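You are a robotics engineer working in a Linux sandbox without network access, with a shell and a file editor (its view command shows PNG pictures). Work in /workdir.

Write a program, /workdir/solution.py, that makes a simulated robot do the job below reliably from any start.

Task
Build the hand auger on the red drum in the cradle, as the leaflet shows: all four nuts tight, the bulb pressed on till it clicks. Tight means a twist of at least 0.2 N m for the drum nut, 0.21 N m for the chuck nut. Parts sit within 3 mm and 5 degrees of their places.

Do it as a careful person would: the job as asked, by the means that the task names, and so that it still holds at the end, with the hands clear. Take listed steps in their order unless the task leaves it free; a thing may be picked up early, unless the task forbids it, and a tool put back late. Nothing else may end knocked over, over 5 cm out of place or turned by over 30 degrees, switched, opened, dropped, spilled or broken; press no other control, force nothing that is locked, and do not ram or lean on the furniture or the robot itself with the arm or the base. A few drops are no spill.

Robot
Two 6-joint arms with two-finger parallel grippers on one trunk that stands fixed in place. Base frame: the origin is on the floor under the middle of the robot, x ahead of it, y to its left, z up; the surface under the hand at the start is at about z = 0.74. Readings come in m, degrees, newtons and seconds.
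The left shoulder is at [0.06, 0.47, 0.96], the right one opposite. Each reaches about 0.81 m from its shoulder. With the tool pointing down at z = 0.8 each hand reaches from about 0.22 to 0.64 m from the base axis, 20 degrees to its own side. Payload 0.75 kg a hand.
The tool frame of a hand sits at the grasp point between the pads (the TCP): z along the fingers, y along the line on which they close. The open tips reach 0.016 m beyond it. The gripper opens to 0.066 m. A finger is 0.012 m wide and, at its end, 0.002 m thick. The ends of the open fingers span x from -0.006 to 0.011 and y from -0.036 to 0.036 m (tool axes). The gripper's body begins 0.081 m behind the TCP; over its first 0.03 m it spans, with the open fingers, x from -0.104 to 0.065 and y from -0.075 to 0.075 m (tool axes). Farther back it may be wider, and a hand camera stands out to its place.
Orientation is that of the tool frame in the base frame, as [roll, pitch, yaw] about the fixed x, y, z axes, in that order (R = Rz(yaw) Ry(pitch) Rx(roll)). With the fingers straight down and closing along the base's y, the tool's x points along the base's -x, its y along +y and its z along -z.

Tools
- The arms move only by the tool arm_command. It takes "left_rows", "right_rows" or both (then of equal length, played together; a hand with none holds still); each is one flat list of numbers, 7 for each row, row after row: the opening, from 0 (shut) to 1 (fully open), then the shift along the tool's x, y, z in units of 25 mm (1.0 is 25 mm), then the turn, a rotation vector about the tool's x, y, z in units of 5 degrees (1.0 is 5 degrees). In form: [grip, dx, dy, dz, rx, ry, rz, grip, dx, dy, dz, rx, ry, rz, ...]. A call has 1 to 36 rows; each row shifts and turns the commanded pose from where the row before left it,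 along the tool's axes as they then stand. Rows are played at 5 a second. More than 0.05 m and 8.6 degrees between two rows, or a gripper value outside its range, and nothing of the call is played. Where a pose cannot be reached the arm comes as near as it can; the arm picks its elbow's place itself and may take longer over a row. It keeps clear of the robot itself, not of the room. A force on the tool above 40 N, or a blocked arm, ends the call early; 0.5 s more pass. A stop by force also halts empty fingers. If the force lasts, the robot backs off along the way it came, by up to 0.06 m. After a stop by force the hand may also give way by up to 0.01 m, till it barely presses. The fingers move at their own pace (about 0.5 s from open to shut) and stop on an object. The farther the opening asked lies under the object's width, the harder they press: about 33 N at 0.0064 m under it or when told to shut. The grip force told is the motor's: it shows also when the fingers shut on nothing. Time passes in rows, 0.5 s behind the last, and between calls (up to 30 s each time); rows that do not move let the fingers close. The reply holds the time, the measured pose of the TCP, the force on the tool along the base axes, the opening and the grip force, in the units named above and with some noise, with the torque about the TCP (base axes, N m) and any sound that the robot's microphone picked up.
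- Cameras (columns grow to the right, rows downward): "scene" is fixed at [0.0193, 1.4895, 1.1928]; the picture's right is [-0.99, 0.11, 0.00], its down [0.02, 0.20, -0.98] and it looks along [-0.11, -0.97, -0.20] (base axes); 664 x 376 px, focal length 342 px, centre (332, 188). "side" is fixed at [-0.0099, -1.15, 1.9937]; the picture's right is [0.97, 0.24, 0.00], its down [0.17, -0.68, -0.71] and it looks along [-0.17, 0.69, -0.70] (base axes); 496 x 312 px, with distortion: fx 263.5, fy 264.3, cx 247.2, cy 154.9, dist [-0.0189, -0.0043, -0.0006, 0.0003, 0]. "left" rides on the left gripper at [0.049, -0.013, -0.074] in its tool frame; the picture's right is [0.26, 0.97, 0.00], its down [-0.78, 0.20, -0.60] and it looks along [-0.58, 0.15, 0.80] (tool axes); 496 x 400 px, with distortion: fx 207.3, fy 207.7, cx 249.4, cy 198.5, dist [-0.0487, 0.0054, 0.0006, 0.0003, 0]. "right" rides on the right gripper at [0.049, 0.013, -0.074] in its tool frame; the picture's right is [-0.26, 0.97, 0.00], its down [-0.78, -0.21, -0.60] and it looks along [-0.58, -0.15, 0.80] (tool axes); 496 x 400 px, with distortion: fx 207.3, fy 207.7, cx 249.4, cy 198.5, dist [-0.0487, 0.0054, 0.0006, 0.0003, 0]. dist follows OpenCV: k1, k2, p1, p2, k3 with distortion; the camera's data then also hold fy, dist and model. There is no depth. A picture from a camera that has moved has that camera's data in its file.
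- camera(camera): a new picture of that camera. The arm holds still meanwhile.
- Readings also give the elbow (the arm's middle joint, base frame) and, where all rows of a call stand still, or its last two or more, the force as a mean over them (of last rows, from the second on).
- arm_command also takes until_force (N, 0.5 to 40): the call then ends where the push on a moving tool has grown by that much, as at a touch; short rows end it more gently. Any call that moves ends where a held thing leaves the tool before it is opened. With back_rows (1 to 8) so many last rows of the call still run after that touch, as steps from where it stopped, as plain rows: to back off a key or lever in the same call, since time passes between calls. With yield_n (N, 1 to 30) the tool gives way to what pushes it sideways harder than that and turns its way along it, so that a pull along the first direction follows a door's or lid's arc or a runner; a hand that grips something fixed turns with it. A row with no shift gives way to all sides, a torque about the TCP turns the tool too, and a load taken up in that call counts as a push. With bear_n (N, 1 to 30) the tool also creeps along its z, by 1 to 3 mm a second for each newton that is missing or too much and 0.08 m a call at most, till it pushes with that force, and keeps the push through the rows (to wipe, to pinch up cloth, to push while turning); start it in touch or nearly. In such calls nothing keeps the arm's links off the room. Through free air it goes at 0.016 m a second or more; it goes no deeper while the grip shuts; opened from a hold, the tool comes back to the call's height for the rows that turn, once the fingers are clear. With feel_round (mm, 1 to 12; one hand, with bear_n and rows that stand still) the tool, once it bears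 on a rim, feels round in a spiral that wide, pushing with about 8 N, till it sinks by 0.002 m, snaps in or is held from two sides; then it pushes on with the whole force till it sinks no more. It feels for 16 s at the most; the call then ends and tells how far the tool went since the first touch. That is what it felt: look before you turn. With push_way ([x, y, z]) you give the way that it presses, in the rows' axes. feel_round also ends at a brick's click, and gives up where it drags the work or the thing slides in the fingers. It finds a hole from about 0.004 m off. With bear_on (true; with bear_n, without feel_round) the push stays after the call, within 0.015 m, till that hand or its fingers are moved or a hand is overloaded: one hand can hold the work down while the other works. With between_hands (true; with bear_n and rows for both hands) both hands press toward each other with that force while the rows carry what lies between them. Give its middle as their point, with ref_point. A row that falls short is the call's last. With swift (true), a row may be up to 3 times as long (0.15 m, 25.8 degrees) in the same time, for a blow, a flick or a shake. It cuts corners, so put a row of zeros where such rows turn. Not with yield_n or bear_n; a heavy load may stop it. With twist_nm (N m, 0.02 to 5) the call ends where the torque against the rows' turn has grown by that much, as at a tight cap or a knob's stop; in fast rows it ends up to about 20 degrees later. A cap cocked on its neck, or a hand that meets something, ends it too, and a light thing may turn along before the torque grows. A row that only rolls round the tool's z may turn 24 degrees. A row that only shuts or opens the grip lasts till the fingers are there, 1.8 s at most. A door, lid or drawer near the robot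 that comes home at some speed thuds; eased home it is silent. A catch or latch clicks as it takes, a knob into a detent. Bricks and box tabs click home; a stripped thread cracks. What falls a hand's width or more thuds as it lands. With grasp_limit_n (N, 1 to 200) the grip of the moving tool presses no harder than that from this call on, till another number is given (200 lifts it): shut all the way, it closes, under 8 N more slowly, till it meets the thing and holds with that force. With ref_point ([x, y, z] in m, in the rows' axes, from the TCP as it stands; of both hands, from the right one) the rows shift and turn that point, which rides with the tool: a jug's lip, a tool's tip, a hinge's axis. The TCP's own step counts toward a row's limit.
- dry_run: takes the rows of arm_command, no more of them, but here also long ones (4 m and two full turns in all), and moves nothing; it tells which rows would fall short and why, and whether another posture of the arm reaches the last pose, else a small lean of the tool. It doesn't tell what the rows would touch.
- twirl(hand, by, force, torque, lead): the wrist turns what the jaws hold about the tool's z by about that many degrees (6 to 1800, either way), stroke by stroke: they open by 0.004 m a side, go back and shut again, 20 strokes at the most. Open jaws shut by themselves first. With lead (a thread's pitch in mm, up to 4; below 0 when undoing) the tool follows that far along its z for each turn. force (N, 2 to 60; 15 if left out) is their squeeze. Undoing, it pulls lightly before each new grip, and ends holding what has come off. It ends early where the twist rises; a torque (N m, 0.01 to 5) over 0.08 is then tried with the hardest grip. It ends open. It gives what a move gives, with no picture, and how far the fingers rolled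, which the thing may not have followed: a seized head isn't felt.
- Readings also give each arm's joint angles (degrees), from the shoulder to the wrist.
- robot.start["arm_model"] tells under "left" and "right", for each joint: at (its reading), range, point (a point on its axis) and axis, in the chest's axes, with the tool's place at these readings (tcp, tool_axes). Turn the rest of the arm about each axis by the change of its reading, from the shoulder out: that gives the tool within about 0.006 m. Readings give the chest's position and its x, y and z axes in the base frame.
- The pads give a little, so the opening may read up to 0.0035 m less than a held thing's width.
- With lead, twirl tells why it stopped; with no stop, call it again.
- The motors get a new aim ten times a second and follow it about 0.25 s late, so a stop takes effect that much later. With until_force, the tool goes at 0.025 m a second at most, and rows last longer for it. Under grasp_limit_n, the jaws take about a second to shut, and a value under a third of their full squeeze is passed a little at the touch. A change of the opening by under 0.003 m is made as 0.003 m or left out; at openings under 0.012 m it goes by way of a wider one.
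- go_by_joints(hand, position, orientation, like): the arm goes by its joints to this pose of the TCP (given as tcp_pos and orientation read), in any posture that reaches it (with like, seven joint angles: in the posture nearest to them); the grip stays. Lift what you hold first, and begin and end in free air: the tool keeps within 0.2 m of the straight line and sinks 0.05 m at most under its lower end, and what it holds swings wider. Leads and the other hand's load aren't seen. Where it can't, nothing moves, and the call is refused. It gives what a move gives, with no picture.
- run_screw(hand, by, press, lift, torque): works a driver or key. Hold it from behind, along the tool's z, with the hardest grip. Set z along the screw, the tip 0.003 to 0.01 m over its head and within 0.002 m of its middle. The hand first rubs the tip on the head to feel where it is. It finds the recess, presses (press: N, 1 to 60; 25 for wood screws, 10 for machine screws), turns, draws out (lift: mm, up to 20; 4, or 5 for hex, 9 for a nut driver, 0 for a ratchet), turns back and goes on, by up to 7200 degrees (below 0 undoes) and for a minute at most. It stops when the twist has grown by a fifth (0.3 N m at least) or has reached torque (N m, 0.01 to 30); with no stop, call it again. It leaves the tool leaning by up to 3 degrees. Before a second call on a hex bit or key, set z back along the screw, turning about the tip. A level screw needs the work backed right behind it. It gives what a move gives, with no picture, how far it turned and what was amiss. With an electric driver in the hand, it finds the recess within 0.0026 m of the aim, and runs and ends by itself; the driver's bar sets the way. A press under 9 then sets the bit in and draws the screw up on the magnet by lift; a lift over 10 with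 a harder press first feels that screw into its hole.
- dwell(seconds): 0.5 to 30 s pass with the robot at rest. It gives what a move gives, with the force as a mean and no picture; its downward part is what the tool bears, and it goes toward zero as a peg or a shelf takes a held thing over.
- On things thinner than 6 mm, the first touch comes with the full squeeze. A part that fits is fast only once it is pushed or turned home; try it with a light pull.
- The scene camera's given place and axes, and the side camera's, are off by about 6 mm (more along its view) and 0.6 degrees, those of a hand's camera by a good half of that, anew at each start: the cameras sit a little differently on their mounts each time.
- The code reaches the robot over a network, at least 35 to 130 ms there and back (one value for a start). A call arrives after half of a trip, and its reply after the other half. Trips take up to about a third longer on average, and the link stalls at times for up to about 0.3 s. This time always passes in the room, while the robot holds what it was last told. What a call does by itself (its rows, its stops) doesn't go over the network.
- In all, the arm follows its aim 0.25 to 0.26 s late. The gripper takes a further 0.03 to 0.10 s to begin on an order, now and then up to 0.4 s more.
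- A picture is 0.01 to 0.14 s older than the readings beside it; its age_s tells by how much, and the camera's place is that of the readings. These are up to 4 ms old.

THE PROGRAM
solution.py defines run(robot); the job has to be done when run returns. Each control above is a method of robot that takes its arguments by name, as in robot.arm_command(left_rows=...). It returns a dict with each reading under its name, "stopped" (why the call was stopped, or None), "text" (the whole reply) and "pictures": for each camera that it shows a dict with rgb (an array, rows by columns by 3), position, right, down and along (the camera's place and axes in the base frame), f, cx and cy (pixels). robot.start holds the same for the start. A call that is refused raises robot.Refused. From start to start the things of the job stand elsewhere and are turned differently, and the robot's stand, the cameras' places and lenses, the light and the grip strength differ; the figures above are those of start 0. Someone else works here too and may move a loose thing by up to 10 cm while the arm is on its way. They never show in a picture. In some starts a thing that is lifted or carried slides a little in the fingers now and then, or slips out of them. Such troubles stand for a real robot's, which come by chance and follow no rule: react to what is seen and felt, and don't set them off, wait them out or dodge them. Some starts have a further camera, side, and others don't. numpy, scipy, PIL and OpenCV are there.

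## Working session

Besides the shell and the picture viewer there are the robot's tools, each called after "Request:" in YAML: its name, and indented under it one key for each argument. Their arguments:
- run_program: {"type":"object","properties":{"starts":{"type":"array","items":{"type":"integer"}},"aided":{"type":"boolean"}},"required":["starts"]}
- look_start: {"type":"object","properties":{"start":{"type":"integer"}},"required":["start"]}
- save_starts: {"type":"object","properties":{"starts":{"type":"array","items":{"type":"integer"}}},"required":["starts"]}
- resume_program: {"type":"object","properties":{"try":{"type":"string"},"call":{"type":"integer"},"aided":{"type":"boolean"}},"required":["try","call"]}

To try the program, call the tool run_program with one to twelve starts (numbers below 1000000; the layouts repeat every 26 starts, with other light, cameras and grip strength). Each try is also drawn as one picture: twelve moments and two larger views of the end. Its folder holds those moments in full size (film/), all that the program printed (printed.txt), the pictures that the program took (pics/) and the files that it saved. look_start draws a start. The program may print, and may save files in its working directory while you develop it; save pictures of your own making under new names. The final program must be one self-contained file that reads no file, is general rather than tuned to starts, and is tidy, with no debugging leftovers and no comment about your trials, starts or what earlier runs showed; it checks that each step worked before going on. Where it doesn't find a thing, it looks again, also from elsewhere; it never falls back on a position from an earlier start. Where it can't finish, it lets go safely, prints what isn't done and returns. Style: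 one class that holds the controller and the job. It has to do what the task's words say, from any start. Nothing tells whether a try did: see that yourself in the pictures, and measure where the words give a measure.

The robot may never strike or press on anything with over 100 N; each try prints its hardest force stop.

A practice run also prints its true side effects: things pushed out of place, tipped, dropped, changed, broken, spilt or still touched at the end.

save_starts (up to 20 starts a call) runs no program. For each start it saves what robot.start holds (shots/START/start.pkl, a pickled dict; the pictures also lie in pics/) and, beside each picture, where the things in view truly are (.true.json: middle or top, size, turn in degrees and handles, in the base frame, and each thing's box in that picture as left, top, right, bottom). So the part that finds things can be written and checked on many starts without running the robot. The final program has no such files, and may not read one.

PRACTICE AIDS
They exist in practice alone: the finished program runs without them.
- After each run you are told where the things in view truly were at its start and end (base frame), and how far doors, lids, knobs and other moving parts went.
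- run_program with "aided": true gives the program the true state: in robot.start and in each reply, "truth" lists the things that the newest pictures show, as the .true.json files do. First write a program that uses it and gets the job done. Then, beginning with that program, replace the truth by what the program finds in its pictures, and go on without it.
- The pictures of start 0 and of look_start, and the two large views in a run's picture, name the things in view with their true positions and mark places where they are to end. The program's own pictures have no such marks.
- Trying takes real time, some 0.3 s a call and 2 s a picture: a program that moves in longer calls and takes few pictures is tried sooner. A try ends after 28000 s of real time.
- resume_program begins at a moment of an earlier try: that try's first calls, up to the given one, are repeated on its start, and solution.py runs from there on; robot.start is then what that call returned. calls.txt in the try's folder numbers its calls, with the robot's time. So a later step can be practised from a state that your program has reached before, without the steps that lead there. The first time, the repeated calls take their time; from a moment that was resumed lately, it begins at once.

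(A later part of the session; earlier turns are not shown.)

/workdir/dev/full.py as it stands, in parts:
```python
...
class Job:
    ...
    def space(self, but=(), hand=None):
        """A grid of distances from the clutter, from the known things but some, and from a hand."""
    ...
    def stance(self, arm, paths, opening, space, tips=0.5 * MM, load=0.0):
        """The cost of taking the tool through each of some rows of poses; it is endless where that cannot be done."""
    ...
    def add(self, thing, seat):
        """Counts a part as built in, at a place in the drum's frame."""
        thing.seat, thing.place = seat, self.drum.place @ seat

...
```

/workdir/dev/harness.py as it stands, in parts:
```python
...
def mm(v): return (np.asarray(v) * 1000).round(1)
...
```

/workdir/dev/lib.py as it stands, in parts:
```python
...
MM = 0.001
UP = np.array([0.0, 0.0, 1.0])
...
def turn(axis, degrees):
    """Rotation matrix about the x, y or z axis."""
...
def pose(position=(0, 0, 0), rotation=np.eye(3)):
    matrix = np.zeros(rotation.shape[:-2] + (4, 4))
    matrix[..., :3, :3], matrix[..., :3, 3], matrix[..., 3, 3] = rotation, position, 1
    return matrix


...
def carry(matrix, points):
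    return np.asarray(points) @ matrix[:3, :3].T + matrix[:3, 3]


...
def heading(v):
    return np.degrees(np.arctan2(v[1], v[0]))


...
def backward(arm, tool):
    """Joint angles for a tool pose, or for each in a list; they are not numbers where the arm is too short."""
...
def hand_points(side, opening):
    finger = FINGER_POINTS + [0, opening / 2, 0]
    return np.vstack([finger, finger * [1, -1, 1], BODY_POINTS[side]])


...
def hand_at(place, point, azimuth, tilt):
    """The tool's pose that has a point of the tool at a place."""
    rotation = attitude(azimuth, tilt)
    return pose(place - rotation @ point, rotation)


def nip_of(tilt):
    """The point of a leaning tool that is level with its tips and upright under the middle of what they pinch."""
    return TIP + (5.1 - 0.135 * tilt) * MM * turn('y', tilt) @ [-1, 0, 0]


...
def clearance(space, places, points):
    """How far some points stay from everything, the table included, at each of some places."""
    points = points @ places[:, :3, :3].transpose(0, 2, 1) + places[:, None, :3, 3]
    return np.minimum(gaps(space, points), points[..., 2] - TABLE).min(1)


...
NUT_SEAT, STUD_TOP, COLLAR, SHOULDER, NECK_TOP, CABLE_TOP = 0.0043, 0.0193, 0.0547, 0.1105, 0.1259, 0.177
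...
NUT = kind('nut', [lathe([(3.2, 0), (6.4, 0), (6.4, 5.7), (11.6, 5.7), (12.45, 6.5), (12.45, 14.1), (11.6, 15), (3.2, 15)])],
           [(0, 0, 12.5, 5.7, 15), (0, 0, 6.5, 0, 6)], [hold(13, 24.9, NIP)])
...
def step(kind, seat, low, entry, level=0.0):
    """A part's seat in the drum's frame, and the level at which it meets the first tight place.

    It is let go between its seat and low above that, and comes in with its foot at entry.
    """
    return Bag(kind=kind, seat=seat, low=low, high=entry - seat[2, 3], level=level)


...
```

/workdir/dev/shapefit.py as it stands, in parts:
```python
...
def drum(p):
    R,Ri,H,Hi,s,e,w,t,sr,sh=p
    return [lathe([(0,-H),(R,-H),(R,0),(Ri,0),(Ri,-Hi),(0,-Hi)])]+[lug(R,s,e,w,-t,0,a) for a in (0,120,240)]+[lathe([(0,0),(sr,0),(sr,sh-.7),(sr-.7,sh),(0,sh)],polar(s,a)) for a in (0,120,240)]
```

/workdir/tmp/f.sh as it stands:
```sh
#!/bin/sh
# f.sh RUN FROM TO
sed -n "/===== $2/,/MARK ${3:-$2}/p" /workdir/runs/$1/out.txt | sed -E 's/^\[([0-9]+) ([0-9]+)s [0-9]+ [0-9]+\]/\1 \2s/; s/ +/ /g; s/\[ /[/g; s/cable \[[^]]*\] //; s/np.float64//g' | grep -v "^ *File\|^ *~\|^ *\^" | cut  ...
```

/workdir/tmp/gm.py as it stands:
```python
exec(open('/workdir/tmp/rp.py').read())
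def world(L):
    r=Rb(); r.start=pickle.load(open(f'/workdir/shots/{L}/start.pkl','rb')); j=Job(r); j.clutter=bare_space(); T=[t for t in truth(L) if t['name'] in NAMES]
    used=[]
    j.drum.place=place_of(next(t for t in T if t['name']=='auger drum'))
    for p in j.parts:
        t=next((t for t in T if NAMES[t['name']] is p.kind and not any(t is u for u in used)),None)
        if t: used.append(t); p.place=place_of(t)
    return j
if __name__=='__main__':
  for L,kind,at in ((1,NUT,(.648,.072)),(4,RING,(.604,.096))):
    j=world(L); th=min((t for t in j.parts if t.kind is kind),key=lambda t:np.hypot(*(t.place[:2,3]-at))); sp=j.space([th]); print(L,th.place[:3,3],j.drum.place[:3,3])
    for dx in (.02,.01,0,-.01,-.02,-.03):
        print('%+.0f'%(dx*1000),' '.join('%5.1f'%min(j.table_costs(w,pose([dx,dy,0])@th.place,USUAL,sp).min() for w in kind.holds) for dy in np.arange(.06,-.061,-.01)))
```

```bash
cd /workdir; cat > tmp/fs.py <<'E'
exec(open('/workdir/tmp/gm.py').read().split("if __name__")[0])
for L in (21,25):
    j=world(L)
    for p in j.parts[:5]: j.add(p,p.step.seat)
    j.parts=j.parts[:5]; th=j.parts[2]; top=carry(j.drum.place,[*th.seat[:2,3],STUD_TOP]); sp=j.space([th]); print(L,top)
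    azs=np.arange(-30,-106,-5); print('      ',azs)
    arm=j.arms[0]
    for tilt in (32,39,45,50,56,62,68):
        T=np.array([hand_at(top-UP*.0025,nip_of(tilt),a,tilt) for a in azs]); q=backward(arm,T); P=hand_points(1,NUT.width+.005); tip=P[:,2]>=-.005
        print(tilt,'q2 ',np.nan_to_num(q[:,2]).round().astype(int)); print('   tip',mm(clearance(sp,T,P[tip])).round().astype(int)); print('   oth',mm(clearance(sp,T,P[~tip])).round().astype(int))
E
python tmp/fs.py; sh tmp/f.sh 050_start73 08 08 150 | grep -v inspect | head -20;  sh tmp/f.sh 050_start73 08 08 250 | grep inspect | sed -E 's/.*seat//' | tr '\n' ' '
```

```text
21 [0.608 0.05  0.822]
       [ -30  -35  -40  -45  -50  -55  -60  -65  -70  -75  -80  -85  -90  -95 -100 -105]
32 q2  [42 43 43 42 41 38 35 30 23  0  0  0  0  0  0  0]
   tip [4 4 3 2 2 2 1 1 0 0 0 0 0 0 0 0]
   oth [-9 -8 -9 -6 -9 -6 -8 -7 -6 -2  5  7  8  8 10 10]
39 q2  [55 56 56 55 54 52 49 46 41 35 25  0  0  0  0  0]
   tip [4 4 3 2 2 2 1 1 1 0 0 0 0 0 0 0]
   oth [-9 -9 -8 -6 -9 -7 -8 -6  0  4  5  6  6  7  9  9]
45 q2  [63 63 63 63 62 60 57 54 49 44 37 25  0  0  0  0]
   tip [4 3 2 2 1 1 1 1 0 0 0 0 0 0 0 0]
   oth [ -9 -10 -10  -8  -8  -8  -4   1   2   3   3   4   5   6   7   8]
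50 q2  [68 69 69 68 67 65 62 59 55 49 43 33  0  0  0  0]
   tip [3 2 2 2 1 1 1 1 0 0 0 0 0 0 0 0]
   oth [-12 -14 -13 -10  -9  -5  -4  -1   0   2   2   3   4   5   6   8]
56 q2  [73 74 74 73 72 70 67 64 59 54 48 39 25  0  0  0]
   tip [2 1 1 0 0 0 0 0 0 0 0 0 0 0 0 0]
   oth [-15 -16 -15 -12 -11  -9  -7  -5  -2   0   1   2   3   4   5   6]
62 q2  [77 77 77 77 75 73 71 67 63 58 51 43 30  0  0  0]
   tip [ 1  0 -1 -1 -2 -2 -2 -2 -2 -1 -1  0  0  0  0  0]
   oth [-19 -21 -18 -17 -14 -12 -10  -8  -5  -4  -1   0   1   2   4   5]
68 q2  [79 80 80 79 78 76 73 69 65 60 53 45 33  0  0  0]
   tip [ 0 -1 -2 -2 -3 -3 -3 -3 -3 -2 -2 -1 -1 -1  0  0]
   oth [-18 -18 -19 -17 -17 -16 -13 -11  -9  -7  -4  -2   0   1   2   3]
25 [0.658 0.    0.822]
       [ -30  -35  -40  -45  -50  -55  -60  -65  -70  -75  -80  -85  -90  -95 -100 -105]
32 q2  [0 0 0 0 0 0 0 0 0 0 0 0 0 0 0 0]
   tip [4 4 3 3 2 2 1 1 1 0 0 0 0 0 0 1]
   oth [-11  -8 -10  -6 -10  -6  -8  -8  -6  -2   5   7   8   8   9  10]
39 q2  [0 0 0 0 0 0 0 0 0 0 0 0 0 0 0 0]
   tip [4 4 3 3 2 2 1 1 1 0 0 0 0 0 0 0]
   oth [-11 -10  -8  -6  -8  -7  -7  -6   0   4   5   6   6   7   8   9]
45 q2  [0 0 0 0 0 0 0 0 0 0 0 0 0 0 0 0]
   tip [4 3 2 2 2 1 1 1 1 1 0 0 0 0 0 0]
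   oth [-10 -10 -10  -7  -8  -8  -4   0   2   3   4   4   5   6   7   9]
50 q2  [22 25 25 23 15  0  0  0  0  0  0  0  0  0  0  0]
   tip [3 2 1 1 0 0 0 0 1 1 0 0 0 0 0 0]
   oth [-12 -14 -14 -10 -10  -5  -4  -1   0   2   2   3   4   5   6   8]
56 q2  [37 39 39 38 35 30 20  0  0  0  0  0  0  0  0  0]
   tip [ 2  1  0  0  0 -1 -1 -1  0  0  0  0  0  0  0  0]
   oth [-15 -16 -15 -13 -11  -9  -7  -5  -2   0   1   2   3   4   5   6]
62 q2  [45 46 46 45 43 39 33 22  0  0  0  0  0  0  0  0]
   tip [ 1  1  0 -1 -1 -2 -2 -2 -1 -1  0  0  0  0  0  0]
   oth [-19 -21 -19 -17 -14 -12 -10  -8  -6  -4  -1   1   1   3   4   4]
68 q2  [50 51 51 50 48 44 39 31  0  0  0  0  0  0  0  0]
   tip [ 0  0 -1 -2 -2 -2 -2 -2 -2 -2 -1 -1 -1  0  0  0]
   oth [-18 -19 -19 -17 -17 -16 -13 -11  -9  -7  -5  -2   0   1   2   3]
400 1170s ===== 08fasten_nut nut
400 1170s plan pinch inf
400 1170s plan pinch 8.87 left 45 [-74. -83.]
414 1191s wrench [0.11 0.14 0.11] idle [-0.07 -0.1 ] 0.0234
423 1202s wrench [0.] idle [-0.07 -0.1 ] 0.0234
 [432] stopped: stopped in row 2 (left hand): the held thing left the tool; the commanded pose is now the measured o
433 1214s wrench [-inf] idle [-0.07 -0.1 ] 0.0234
437 1218s plan roll left [54.95 44. 1. ]
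461 1361s plan pinch inf
461 1361s plan pinch 8.87 left 45 [-74. -83.]
476 1383s wrench [-0. 0.18 0.14] idle [-0.07 0. ] 0.0234
 [484] stopped: stopped in row 2 (left hand): the held thing left the tool; the commanded pose is now the measured o
485 1395s wrench [-inf] idle [-0.07 0. ] 0.0234
496 1406s wrench [-0.01 0.43] idle [-0.07 0. ] 0.0197
507 1419s wrench [0.15 0.21 0.14] idle [-0.07 0. ] 0.0195
517 1431s wrench [-0.08 0.16 0.11] idle [-0.07 0. ] 0.0234
 [524] stopped: stopped in row 2 (left hand): the held thing left the tool; the commanded pose is now the measured o
525 1441s wrench [-inf] idle [-0.07 0. ] 0.0234
537 1454s wrench [0.11 0.1 0.06] idle [-0.07 0. ] 0.0202
539 1456s MARK 08
 4.3 ([0.608, 0.051, 0.814], 0.0, 0)  4.3 ([0.607, 0.052, 0.814], -3.0, 0)  4.2 ([0.607, 0.05, 0.814], -4.0, 0)  4.3 ([0.608, 0.047, 0.814], -5.0, 0)  4.3 ([0.608, 0.047, 0.814], -5.0, 0)  4.3 ([0.608, 0.047, 0.814], -5.0, 0)  4.4 ([0.607, 0.048, 0.814], -5.0, 0)  4.3 ([0.608, 0.047, 0.814], -6.0, 0)  4.3 ([0.608, 0.047, 0.814], -6.0, 0)  4.3 ([0.608, 0.047, 0.814], -6.0, 0)  4.2 ([0.607, 0.049, 0.814], -5.0, 0)  4.3 ([0.608, 0.047, 0.814], -7.0, 0) 
```

```bash
cd /workdir; cat > tmp/fs2.py <<'E'
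exec(open('/workdir/tmp/gm.py').read().split("if __name__")[0])
def pinch_at(top, depth, az, tilt, lean):
    return pose(top-UP*.0047, turn('z',az)@turn('x',lean)) @ hand_at(UP*(.0047-depth-.0122*abs(np.tan(np.radians(lean)))), nip_of(tilt), 0, tilt)
for L in map(int,sys.argv[1:]):
    j=world(L)
    for p in j.parts[:5]: j.add(p,p.step.seat)
    j.parts=j.parts[:5]; th=j.parts[2]; top=carry(j.drum.place,[*th.seat[:2,3],STUD_TOP]); sp=j.space([th]); print(L,top)
    for depth,tips in ((.006,MM),(.004,0)):
      for lean in (0,8,16,24,32):
        res=[]
        for arm in j.arms:
          for tilt in (8,16,25,32,39,45,50,56,62):
            azs=heading(top-arm.shoulder)+np.arange(90,-91,-3)
            T=np.array([[pinch_at(top+UP*r,depth,a,tilt,-lean*arm.side) for r in (0,.03)] for a in azs]); c=j.stance(arm,T,NUT.width+.005,sp,tips)
            for count in (10,8,6):
                w=np.lib.stride_tricks.sliding_window_view(c,count).max(1); k=w.argmin()
                res.append((round(w.min()+tilt/30+4*np.log(27/(3*count-3)),2),arm.name[0],tilt,round(azs[k]),round(azs[k+count-1])))
        print(' depth',depth,'lean',lean,[tuple(map(str,r)) for r in sorted(res)[:2] if r[0]<np.inf])
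E
python tmp/fs2.py 21 17 19 25 | tr -d "'"
```

```text
21 [0.608 0.05  0.822]
 depth 0.006 lean 0 []
 depth 0.006 lean 8 []
 depth 0.006 lean 16 []
 depth 0.006 lean 24 []
 depth 0.006 lean 32 []
 depth 0.004 lean 0 []
 depth 0.004 lean 8 []
 depth 0.004 lean 16 []
 depth 0.004 lean 24 [(6.23, l, 45, -46, -61)]
 depth 0.004 lean 32 []
17 [0.608 0.1   0.822]
 depth 0.006 lean 0 []
 depth 0.006 lean 8 []
 depth 0.006 lean 16 []
 depth 0.006 lean 24 [(6.33, l, 16, -10, -25)]
 depth 0.006 lean 32 []
 depth 0.004 lean 0 []
 depth 0.004 lean 8 [(6.2, l, 45, -64, -79)]
 depth 0.004 lean 16 [(5.16, l, 45, -55, -76), (6.02, l, 45, -55, -70)]
 depth 0.004 lean 24 [(4.61, l, 45, -46, -67), (5.65, l, 39, -46, -61)]
 depth 0.004 lean 32 []
19 [0.557 0.    0.822]
 depth 0.006 lean 0 []
 depth 0.006 lean 8 []
 depth 0.006 lean 16 []
 depth 0.006 lean 24 []
 depth 0.006 lean 32 []
 depth 0.004 lean 0 []
 depth 0.004 lean 8 [(6.26, l, 45, -64, -79), (6.26, r, 45, 79, 64)]
 depth 0.004 lean 16 [(5.15, l, 45, -55, -76), (5.15, r, 45, 76, 55)]
 depth 0.004 lean 24 [(4.57, l, 45, -46, -67), (4.57, r, 45, 67, 46)]
 depth 0.004 lean 32 []
25 [0.658 0.    0.822]
 depth 0.006 lean 0 []
 depth 0.006 lean 8 []
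 depth 0.006 lean 16 []
 depth 0.006 lean 24 []
 depth 0.006 lean 32 []
 depth 0.004 lean 0 []
 depth 0.004 lean 8 []
 depth 0.004 lean 16 []
 depth 0.004 lean 24 []
 depth 0.004 lean 32 []
```

```bash
cd /workdir; ls; wc -l dev/*.py dev/mk.sh; cat dev/mk.sh; cat dev/harness.py; cat dev/e15.py
```

```text
dev
old
pics
runs
shots
solution.py
start0
tmp
    74 dev/base.py
    34 dev/dbg.py
    27 dev/e1.py
    17 dev/e10.py
    18 dev/e11.py
     8 dev/e12.py
    26 dev/e13.py
    54 dev/e14.py
     2 dev/e15.py
    24 dev/e16.py
    18 dev/e2.py
    16 dev/e3.py
    15 dev/e4.py
    20 dev/e5.py
    29 dev/e6.py
     9 dev/e7.py
    21 dev/e8.py
    20 dev/e9.py
  2063 dev/full.py
   310 dev/geo.py
    94 dev/hand.py
   123 dev/harness.py
   211 dev/harness_old.py
   329 dev/job_0.py
   239 dev/job_1.py
   254 dev/job_2.py
   173 dev/job_3.py
   105 dev/job_4.py
    73 dev/job_5.py
    75 dev/kin.py
   890 dev/lib.py
   223 dev/scan.py
    45 dev/shapefit.py
   124 dev/shapes.py
    29 dev/sight.py
    35 dev/space.py
    59 dev/t1.py
     5 dev/mk.sh
  5891 total
#!/bin/sh
cd /workdir/dev
cat geo.py kin.py hand.py space.py shapes.py sight.py scan.py > lib.py
cat lib.py job_*.py > full.py
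if [ -n "$1" ]; then cat full.py harness.py $1 > ../solution.py; fi
import os; os.environ["OMP_NUM_THREADS"]=os.environ["OPENBLAS_NUM_THREADS"]="1"

import pickle, time, sys, os, json, glob, traceback
np.set_printoptions(precision=2, suppress=True, linewidth=170)
KINDS = {k.name: k for k in (DRUM, COIL, COVER, RING, GRIP, COLLET, NUT, CHUCK, BULB)}
NAMES = {'auger drum': DRUM, 'cable coil': COIL, 'drum cover': COVER, 'thrust ring': RING, 'pistol grip': GRIP, 'cable collet': COLLET,
         'drum nut': NUT, 'chuck nut': CHUCK, 'auger bulb': BULB}
def notes(j): return [l for l in j.reply['text'].split('\n') if l and not l.startswith(('left_', 'right_', 'chest', 'clock', 'left joints', 'right joints', 'taken', 'stopped', 'stops so'))]
class Spy:
    def __init__(s, robot, calls=0):
        s.robot = robot; s.start = robot.start; s.Refused = robot.Refused; s.calls = calls; s.log = []; s.truth = robot.start.get('truth'); s.tag = ''
    def __getattr__(s, name):
        def call(**kw):
            r = getattr(s.robot, name)(**kw); s.calls += 1
            if r.get('truth') is not None and name == 'camera': s.truth = r['truth']
            s.log.append(dict(n=s.calls, name=name, kw=kw, tag=s.tag, r={k: v for k, v in r.items() if k not in ('pictures',)}))
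            if r.get('stopped'): print(f'  [{s.calls}] stopped:', r['stopped'][:100], flush=True)
            elif name != 'camera' and 'short' in r.get('text', ''): print(f'  [{s.calls}] short:', [l[:150] for l in r['text'].split('\n') if 'short' in l], flush=True)
            for l in r.get('text', '').split('\n'):
                if 'sound' in l or 'heard' in l: print(f'  [{s.calls}]', l[:150], flush=True)
            return r
        return call
def mm(v): return (np.asarray(v) * 1000).round(1)
def r2(v): return np.round(v, 2)
def union(truths):
    out = []
    for T in truths:
        for t in T or []:
            if not any(o['name'] == t['name'] and np.allclose(o['centre'], t['centre'], atol=.004) for o in out): out.append(t)
    return out
def mid(k, p): return carry(p, UP * k.posts[:, 4].max() / 2)
def place_of(t):
    k = NAMES[t['name']]; c = np.array(t['centre']); p = np.r_[c[:2], t['foot_top_z'][0]]; yaw = t['yaw']
    if k is DRUM: return pose([c[0] - .012, c[1], RIM])
    if k is COVER: yaw += 90; p -= polar(.012, yaw)
    if k is GRIP: p -= polar(.0475, yaw)
    if t['tilt'] > 60: R = max((turn('z', yaw) @ turn('x', s * t['tilt']) for s in (1, -1)), key=lambda R: R[:2, 2] @ ((-1, -1) if k is COLLET else (1, 1))); return pose(c - R[:, 2] * t['size'][2] / 2, R)
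    return pose(p, turn('z', yaw))
class Dev(Job):
    count = 0
    def __init__(s, robot):
        s.t0 = time.time(); s.c0 = time.process_time(); super().__init__(Spy(robot))
    def look(s, arm):
        v = super().look(arm); v.n = s.robot.calls; v.tag = s.robot.tag; v.truth = s.robot.truth
        w = Bag(**vars(v)); w.rgb = v.rgb.astype(np.uint8); w.arm = arm.name; w.screens = None; w.tool = s.tool(arm); w.mount = arm.mount; w.offsets = arm.offsets
        w.things = [(t.kind.name, t.place.copy()) for t in s.things]; w.held = arm.held and (arm.held.kind.name, arm.held.grasp.copy())
        with open('views.pkl', 'ab') as f: pickle.dump(w, f)
        return v
    def say(s, *a): print(f'[{s.robot.calls} {s.reply["clock"]:.0f}s {time.time() - s.t0:.0f} {time.process_time() - s.c0:.0f}]', *a, flush=True)
    def dump(s): pickle.dump(s.robot.log, open('log.pkl', 'wb'))
    def mark(s, name):
        d = {k: v for k, v in vars(s).items() if k not in ('robot', 'reply', 'clutter')}; d['clutter'] = np.clip(s.clutter * 2000, -100, 127).round().astype(np.int8)
        import zlib; open(f'state_{name}.pkl', 'wb').write(zlib.compress(pickle.dumps((s.robot.calls, d)), 1)); s.say('MARK', name); s.dump()
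    @classmethod
    def resume(c, robot, path):
        import zlib; s = c.__new__(c); calls, d = pickle.loads(zlib.decompress(open(path, 'rb').read())); vars(s).update(d); s.clutter = s.clutter.astype(np.float32) / 2000
        s.robot = Spy(robot, calls); s.t0 = time.time(); s.c0 = time.process_time(); s.sense(robot.start); s.drum.kind = DRUM
        for t, st in zip(s.parts, STEPS):
            t.kind, t.step = st.kind, st
            if hasattr(t, 'hold'): t.hold = min(t.kind.holds, key=lambda w: abs(w.tools - t.hold.tools).sum())
        return s
    def thing(s, kind, k=0): return [t for t in s.parts if t.kind is kind][k]
    def near(s, kind, at, T=None):
        c = [t for t in T or s.robot.truth or [] if NAMES.get(t['name']) is kind]
        return min(c, key=lambda t: np.linalg.norm(np.array(t['centre']) - at)) if c else None
    def tru(s, kind, at):
        t = s.near(kind, at); return t and (t['centre'], t['yaw'], t['tilt'])
    def err(s, thing, T=None):
        if thing.place is None: return 'NONE'
        t = s.near(thing.kind, thing.place[:3, 3], T); up = round(np.degrees(np.arccos(np.clip(thing.place[2, 2], -1, 1))))
        return (f'up{up} ' if up > 3 else '') + (f'e{mm(mid(thing.kind, thing.place) - mid(thing.kind, place_of(t))).round()}' + (f' tilt{t["tilt"]}' if t['tilt'] > 3 else '') if t else '')
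    def persist(s, action, *things):
        name = f'{s.count:02d}{action.__name__}'; s.robot.tag = name; s.say('=====', name, *[t.kind.name for t in things])
        def noisy(*a):
            try: return action(*a)
            except (Trouble, s.robot.Refused) as e: s.say('TROUBLE', e, [f.name for f in traceback.extract_tb(e.__traceback__)][1:]); raise
        r = super().persist(noisy, *things); s.count += 1; s.mark(name[:2]); return r
    def steps(s): return super().steps()[s.count:getattr(s, 'upto', None)]
    def recover(s):
        e = sys.exc_info()[1]; s.say('recover', e or '', [a.held and a.held.kind.name for a in s.arms]); return super().recover()
    def find_drum(s, views):
        super().find_drum(views); s.say('drum', s.err(s.drum, union([v.truth for v in views])), s.drum.place is not None and (mm(s.drum.place[:3, 3]), r2(heading(s.drum.place[:3, 0]))), len(s.sightings))
    def locate(s, views):
        r = super().locate(views); T = union([v.truth for v in views][::-1])
        s.say('locate', len(views), ' | '.join(f'{t.kind.name} {t.rating:.2f} {s.err(t, T)}' for t in s.parts if t.seat is None)); return r
    def find(s, thing):
        p = thing.place; super().find(thing); s.say('find', thing.kind.name, 'moved', p is not None and mm((thing.place - p)[:3, 3]).round(), r2(thing.rating), s.err(thing))
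    def plan(s, thing, goal, *a):
        r = super().plan(thing, goal, *a); W = thing.place @ r.grasp
        s.say('plan', thing.kind.name, mm(thing.place[:3, 3]).round(), r.arm.name, 'cost', r2(r.cost), 'hold', [w is r.way for w in thing.kind.holds].index(True), 'tilt', round(np.degrees(np.arctan2(W[2, 0], W[2, 2])) % 360 - 180), 'az', round(wrap(heading(W[:3, 1]) - 90)), 'direct' if r.target is goal else ('via', mm(r.target.place[:3, 3]), r2(r.target.place[:3, 2]))); return r
    def confirm(s, thing, views, reach, least):
        p = thing.place[:3, 3]; f = refine(thing.kind, thing.place, views, reach); r = super().confirm(thing, views, reach, least); s.say('  confirm', r, mm(f.place[:3, 3] - p), r2(f.scores), s.err(thing)); return r
    def gauge_grasp(s, arm):
        r = super().gauge_grasp(arm); f = arm.held.fit; W = s.tool(arm) @ arm.held.grasp
        s.say('  grasp', mm(r), r2(f.score), 'open', arm.opening, s.reply[arm.name + '_grip_force'], 'lean', np.degrees(W[:2, 2]).round(1), s.err(Bag(kind=arm.held.kind, place=W)), *(('yaw', round(heading(W[:3, 0])), (s.tru(arm.held.kind, W[:3, 3]) or [0, 0])[1]) if arm.held.kind.period else ())); return r
    def inspect(s, arm, witness=None, part=None):
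        f = super().inspect(arm, witness, part); x = f.x
        s.say('  inspect', mm(x[:3]), x[3:6].round(1), 'cable', mm(x[6:8]), *(('part', mm(x[8:11]), x[11:14].round(1)) if arm.held else ()), *(('wit', mm(x[14:17])) if witness else ()), r2(f.scores), *(('seat', mm(part.seat[2, 3]), *([r2(heading(part.seat[:3, 0]))] if part.kind is GRIP else []), s.tru(part.kind, part.place[:3, 3])) if part else ())); return f
    def settle(s, arm, tool, point=PAD, *a, **k):
        r = super().settle(arm, tool, point, *a, **k); s.last_settle = mm(s.miss(arm, tool, point)[:3]); return r
    def lower(s, arm, goal, point, *a):
        r = super().lower(arm, goal, point, *a); s.say('  lower', s.last_settle if hasattr(s, 'last_settle') else '', '->', mm(s.miss(arm, goal, point)[:3]), 'foot z', mm((s.tool(arm) @ arm.held.grasp)[2, 3] - s.drum.place[2, 3]), 'F', s.reply[arm.name + '_force']); return r
    def bring(s, arm, goal):
        r = super().bring(arm, goal); s.say('  bring az', round(heading(s.tool(arm)[:3, 1]) - 90), 'q', arm.q.round(), 'turned', round(heading(r[:3, 0]))); return r
    def wrench(s, arm, thing, path, push, rows, idle):
        r = super().wrench(arm, thing, path, push, rows, idle); s.say('  wrench', r2(r), 'idle', r2(idle[[0, -1]]), s.last_open); return r
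    def twist(s, arm):
        s.last_open = arm.opening; return super().twist(arm)
    last_open = 0
    def bear(s, arm, tool, point, forces, give):
        r = super().bear(arm, tool, point, forces, give); s.say('  bear', r, mm(s.miss(arm, tool, point)[:3])); return r
    def plan_swing(s, thing):
        r = super().plan_swing(thing); s.say('  plan swing', r[0].name, 'from', r2(heading(thing.seat[:3, 0])), 'by', r2(r[2])); return r
    def plan_roll(s, thing):
        r = super().plan_roll(thing); s.say('  plan roll', r[0].name, r2(r[1:])); return r
    def plan_pinch(s, *a):
        r = super().plan_pinch(*a); s.say('  plan pinch', r2(r[0]), *((r[1].name, r[2], r[3][[0, -1]].round()) if len(r) > 1 else ())); return r
def run(robot):
    out = sys.stdout; sys.stdout = open('out.txt', 'w', buffering=1)
    j = begin(robot)
    try: main(j)
    except Exception: traceback.print_exc(file=sys.stdout); print('CRASH', file=out)
    finally: j.dump(); j.say('end', 'MB', __import__('resource').getrusage(0).ru_maxrss // 1024); sys.stdout = out; print('steps done', j.count)
def begin(robot): return Dev(robot)
def main(j): j.run()
```

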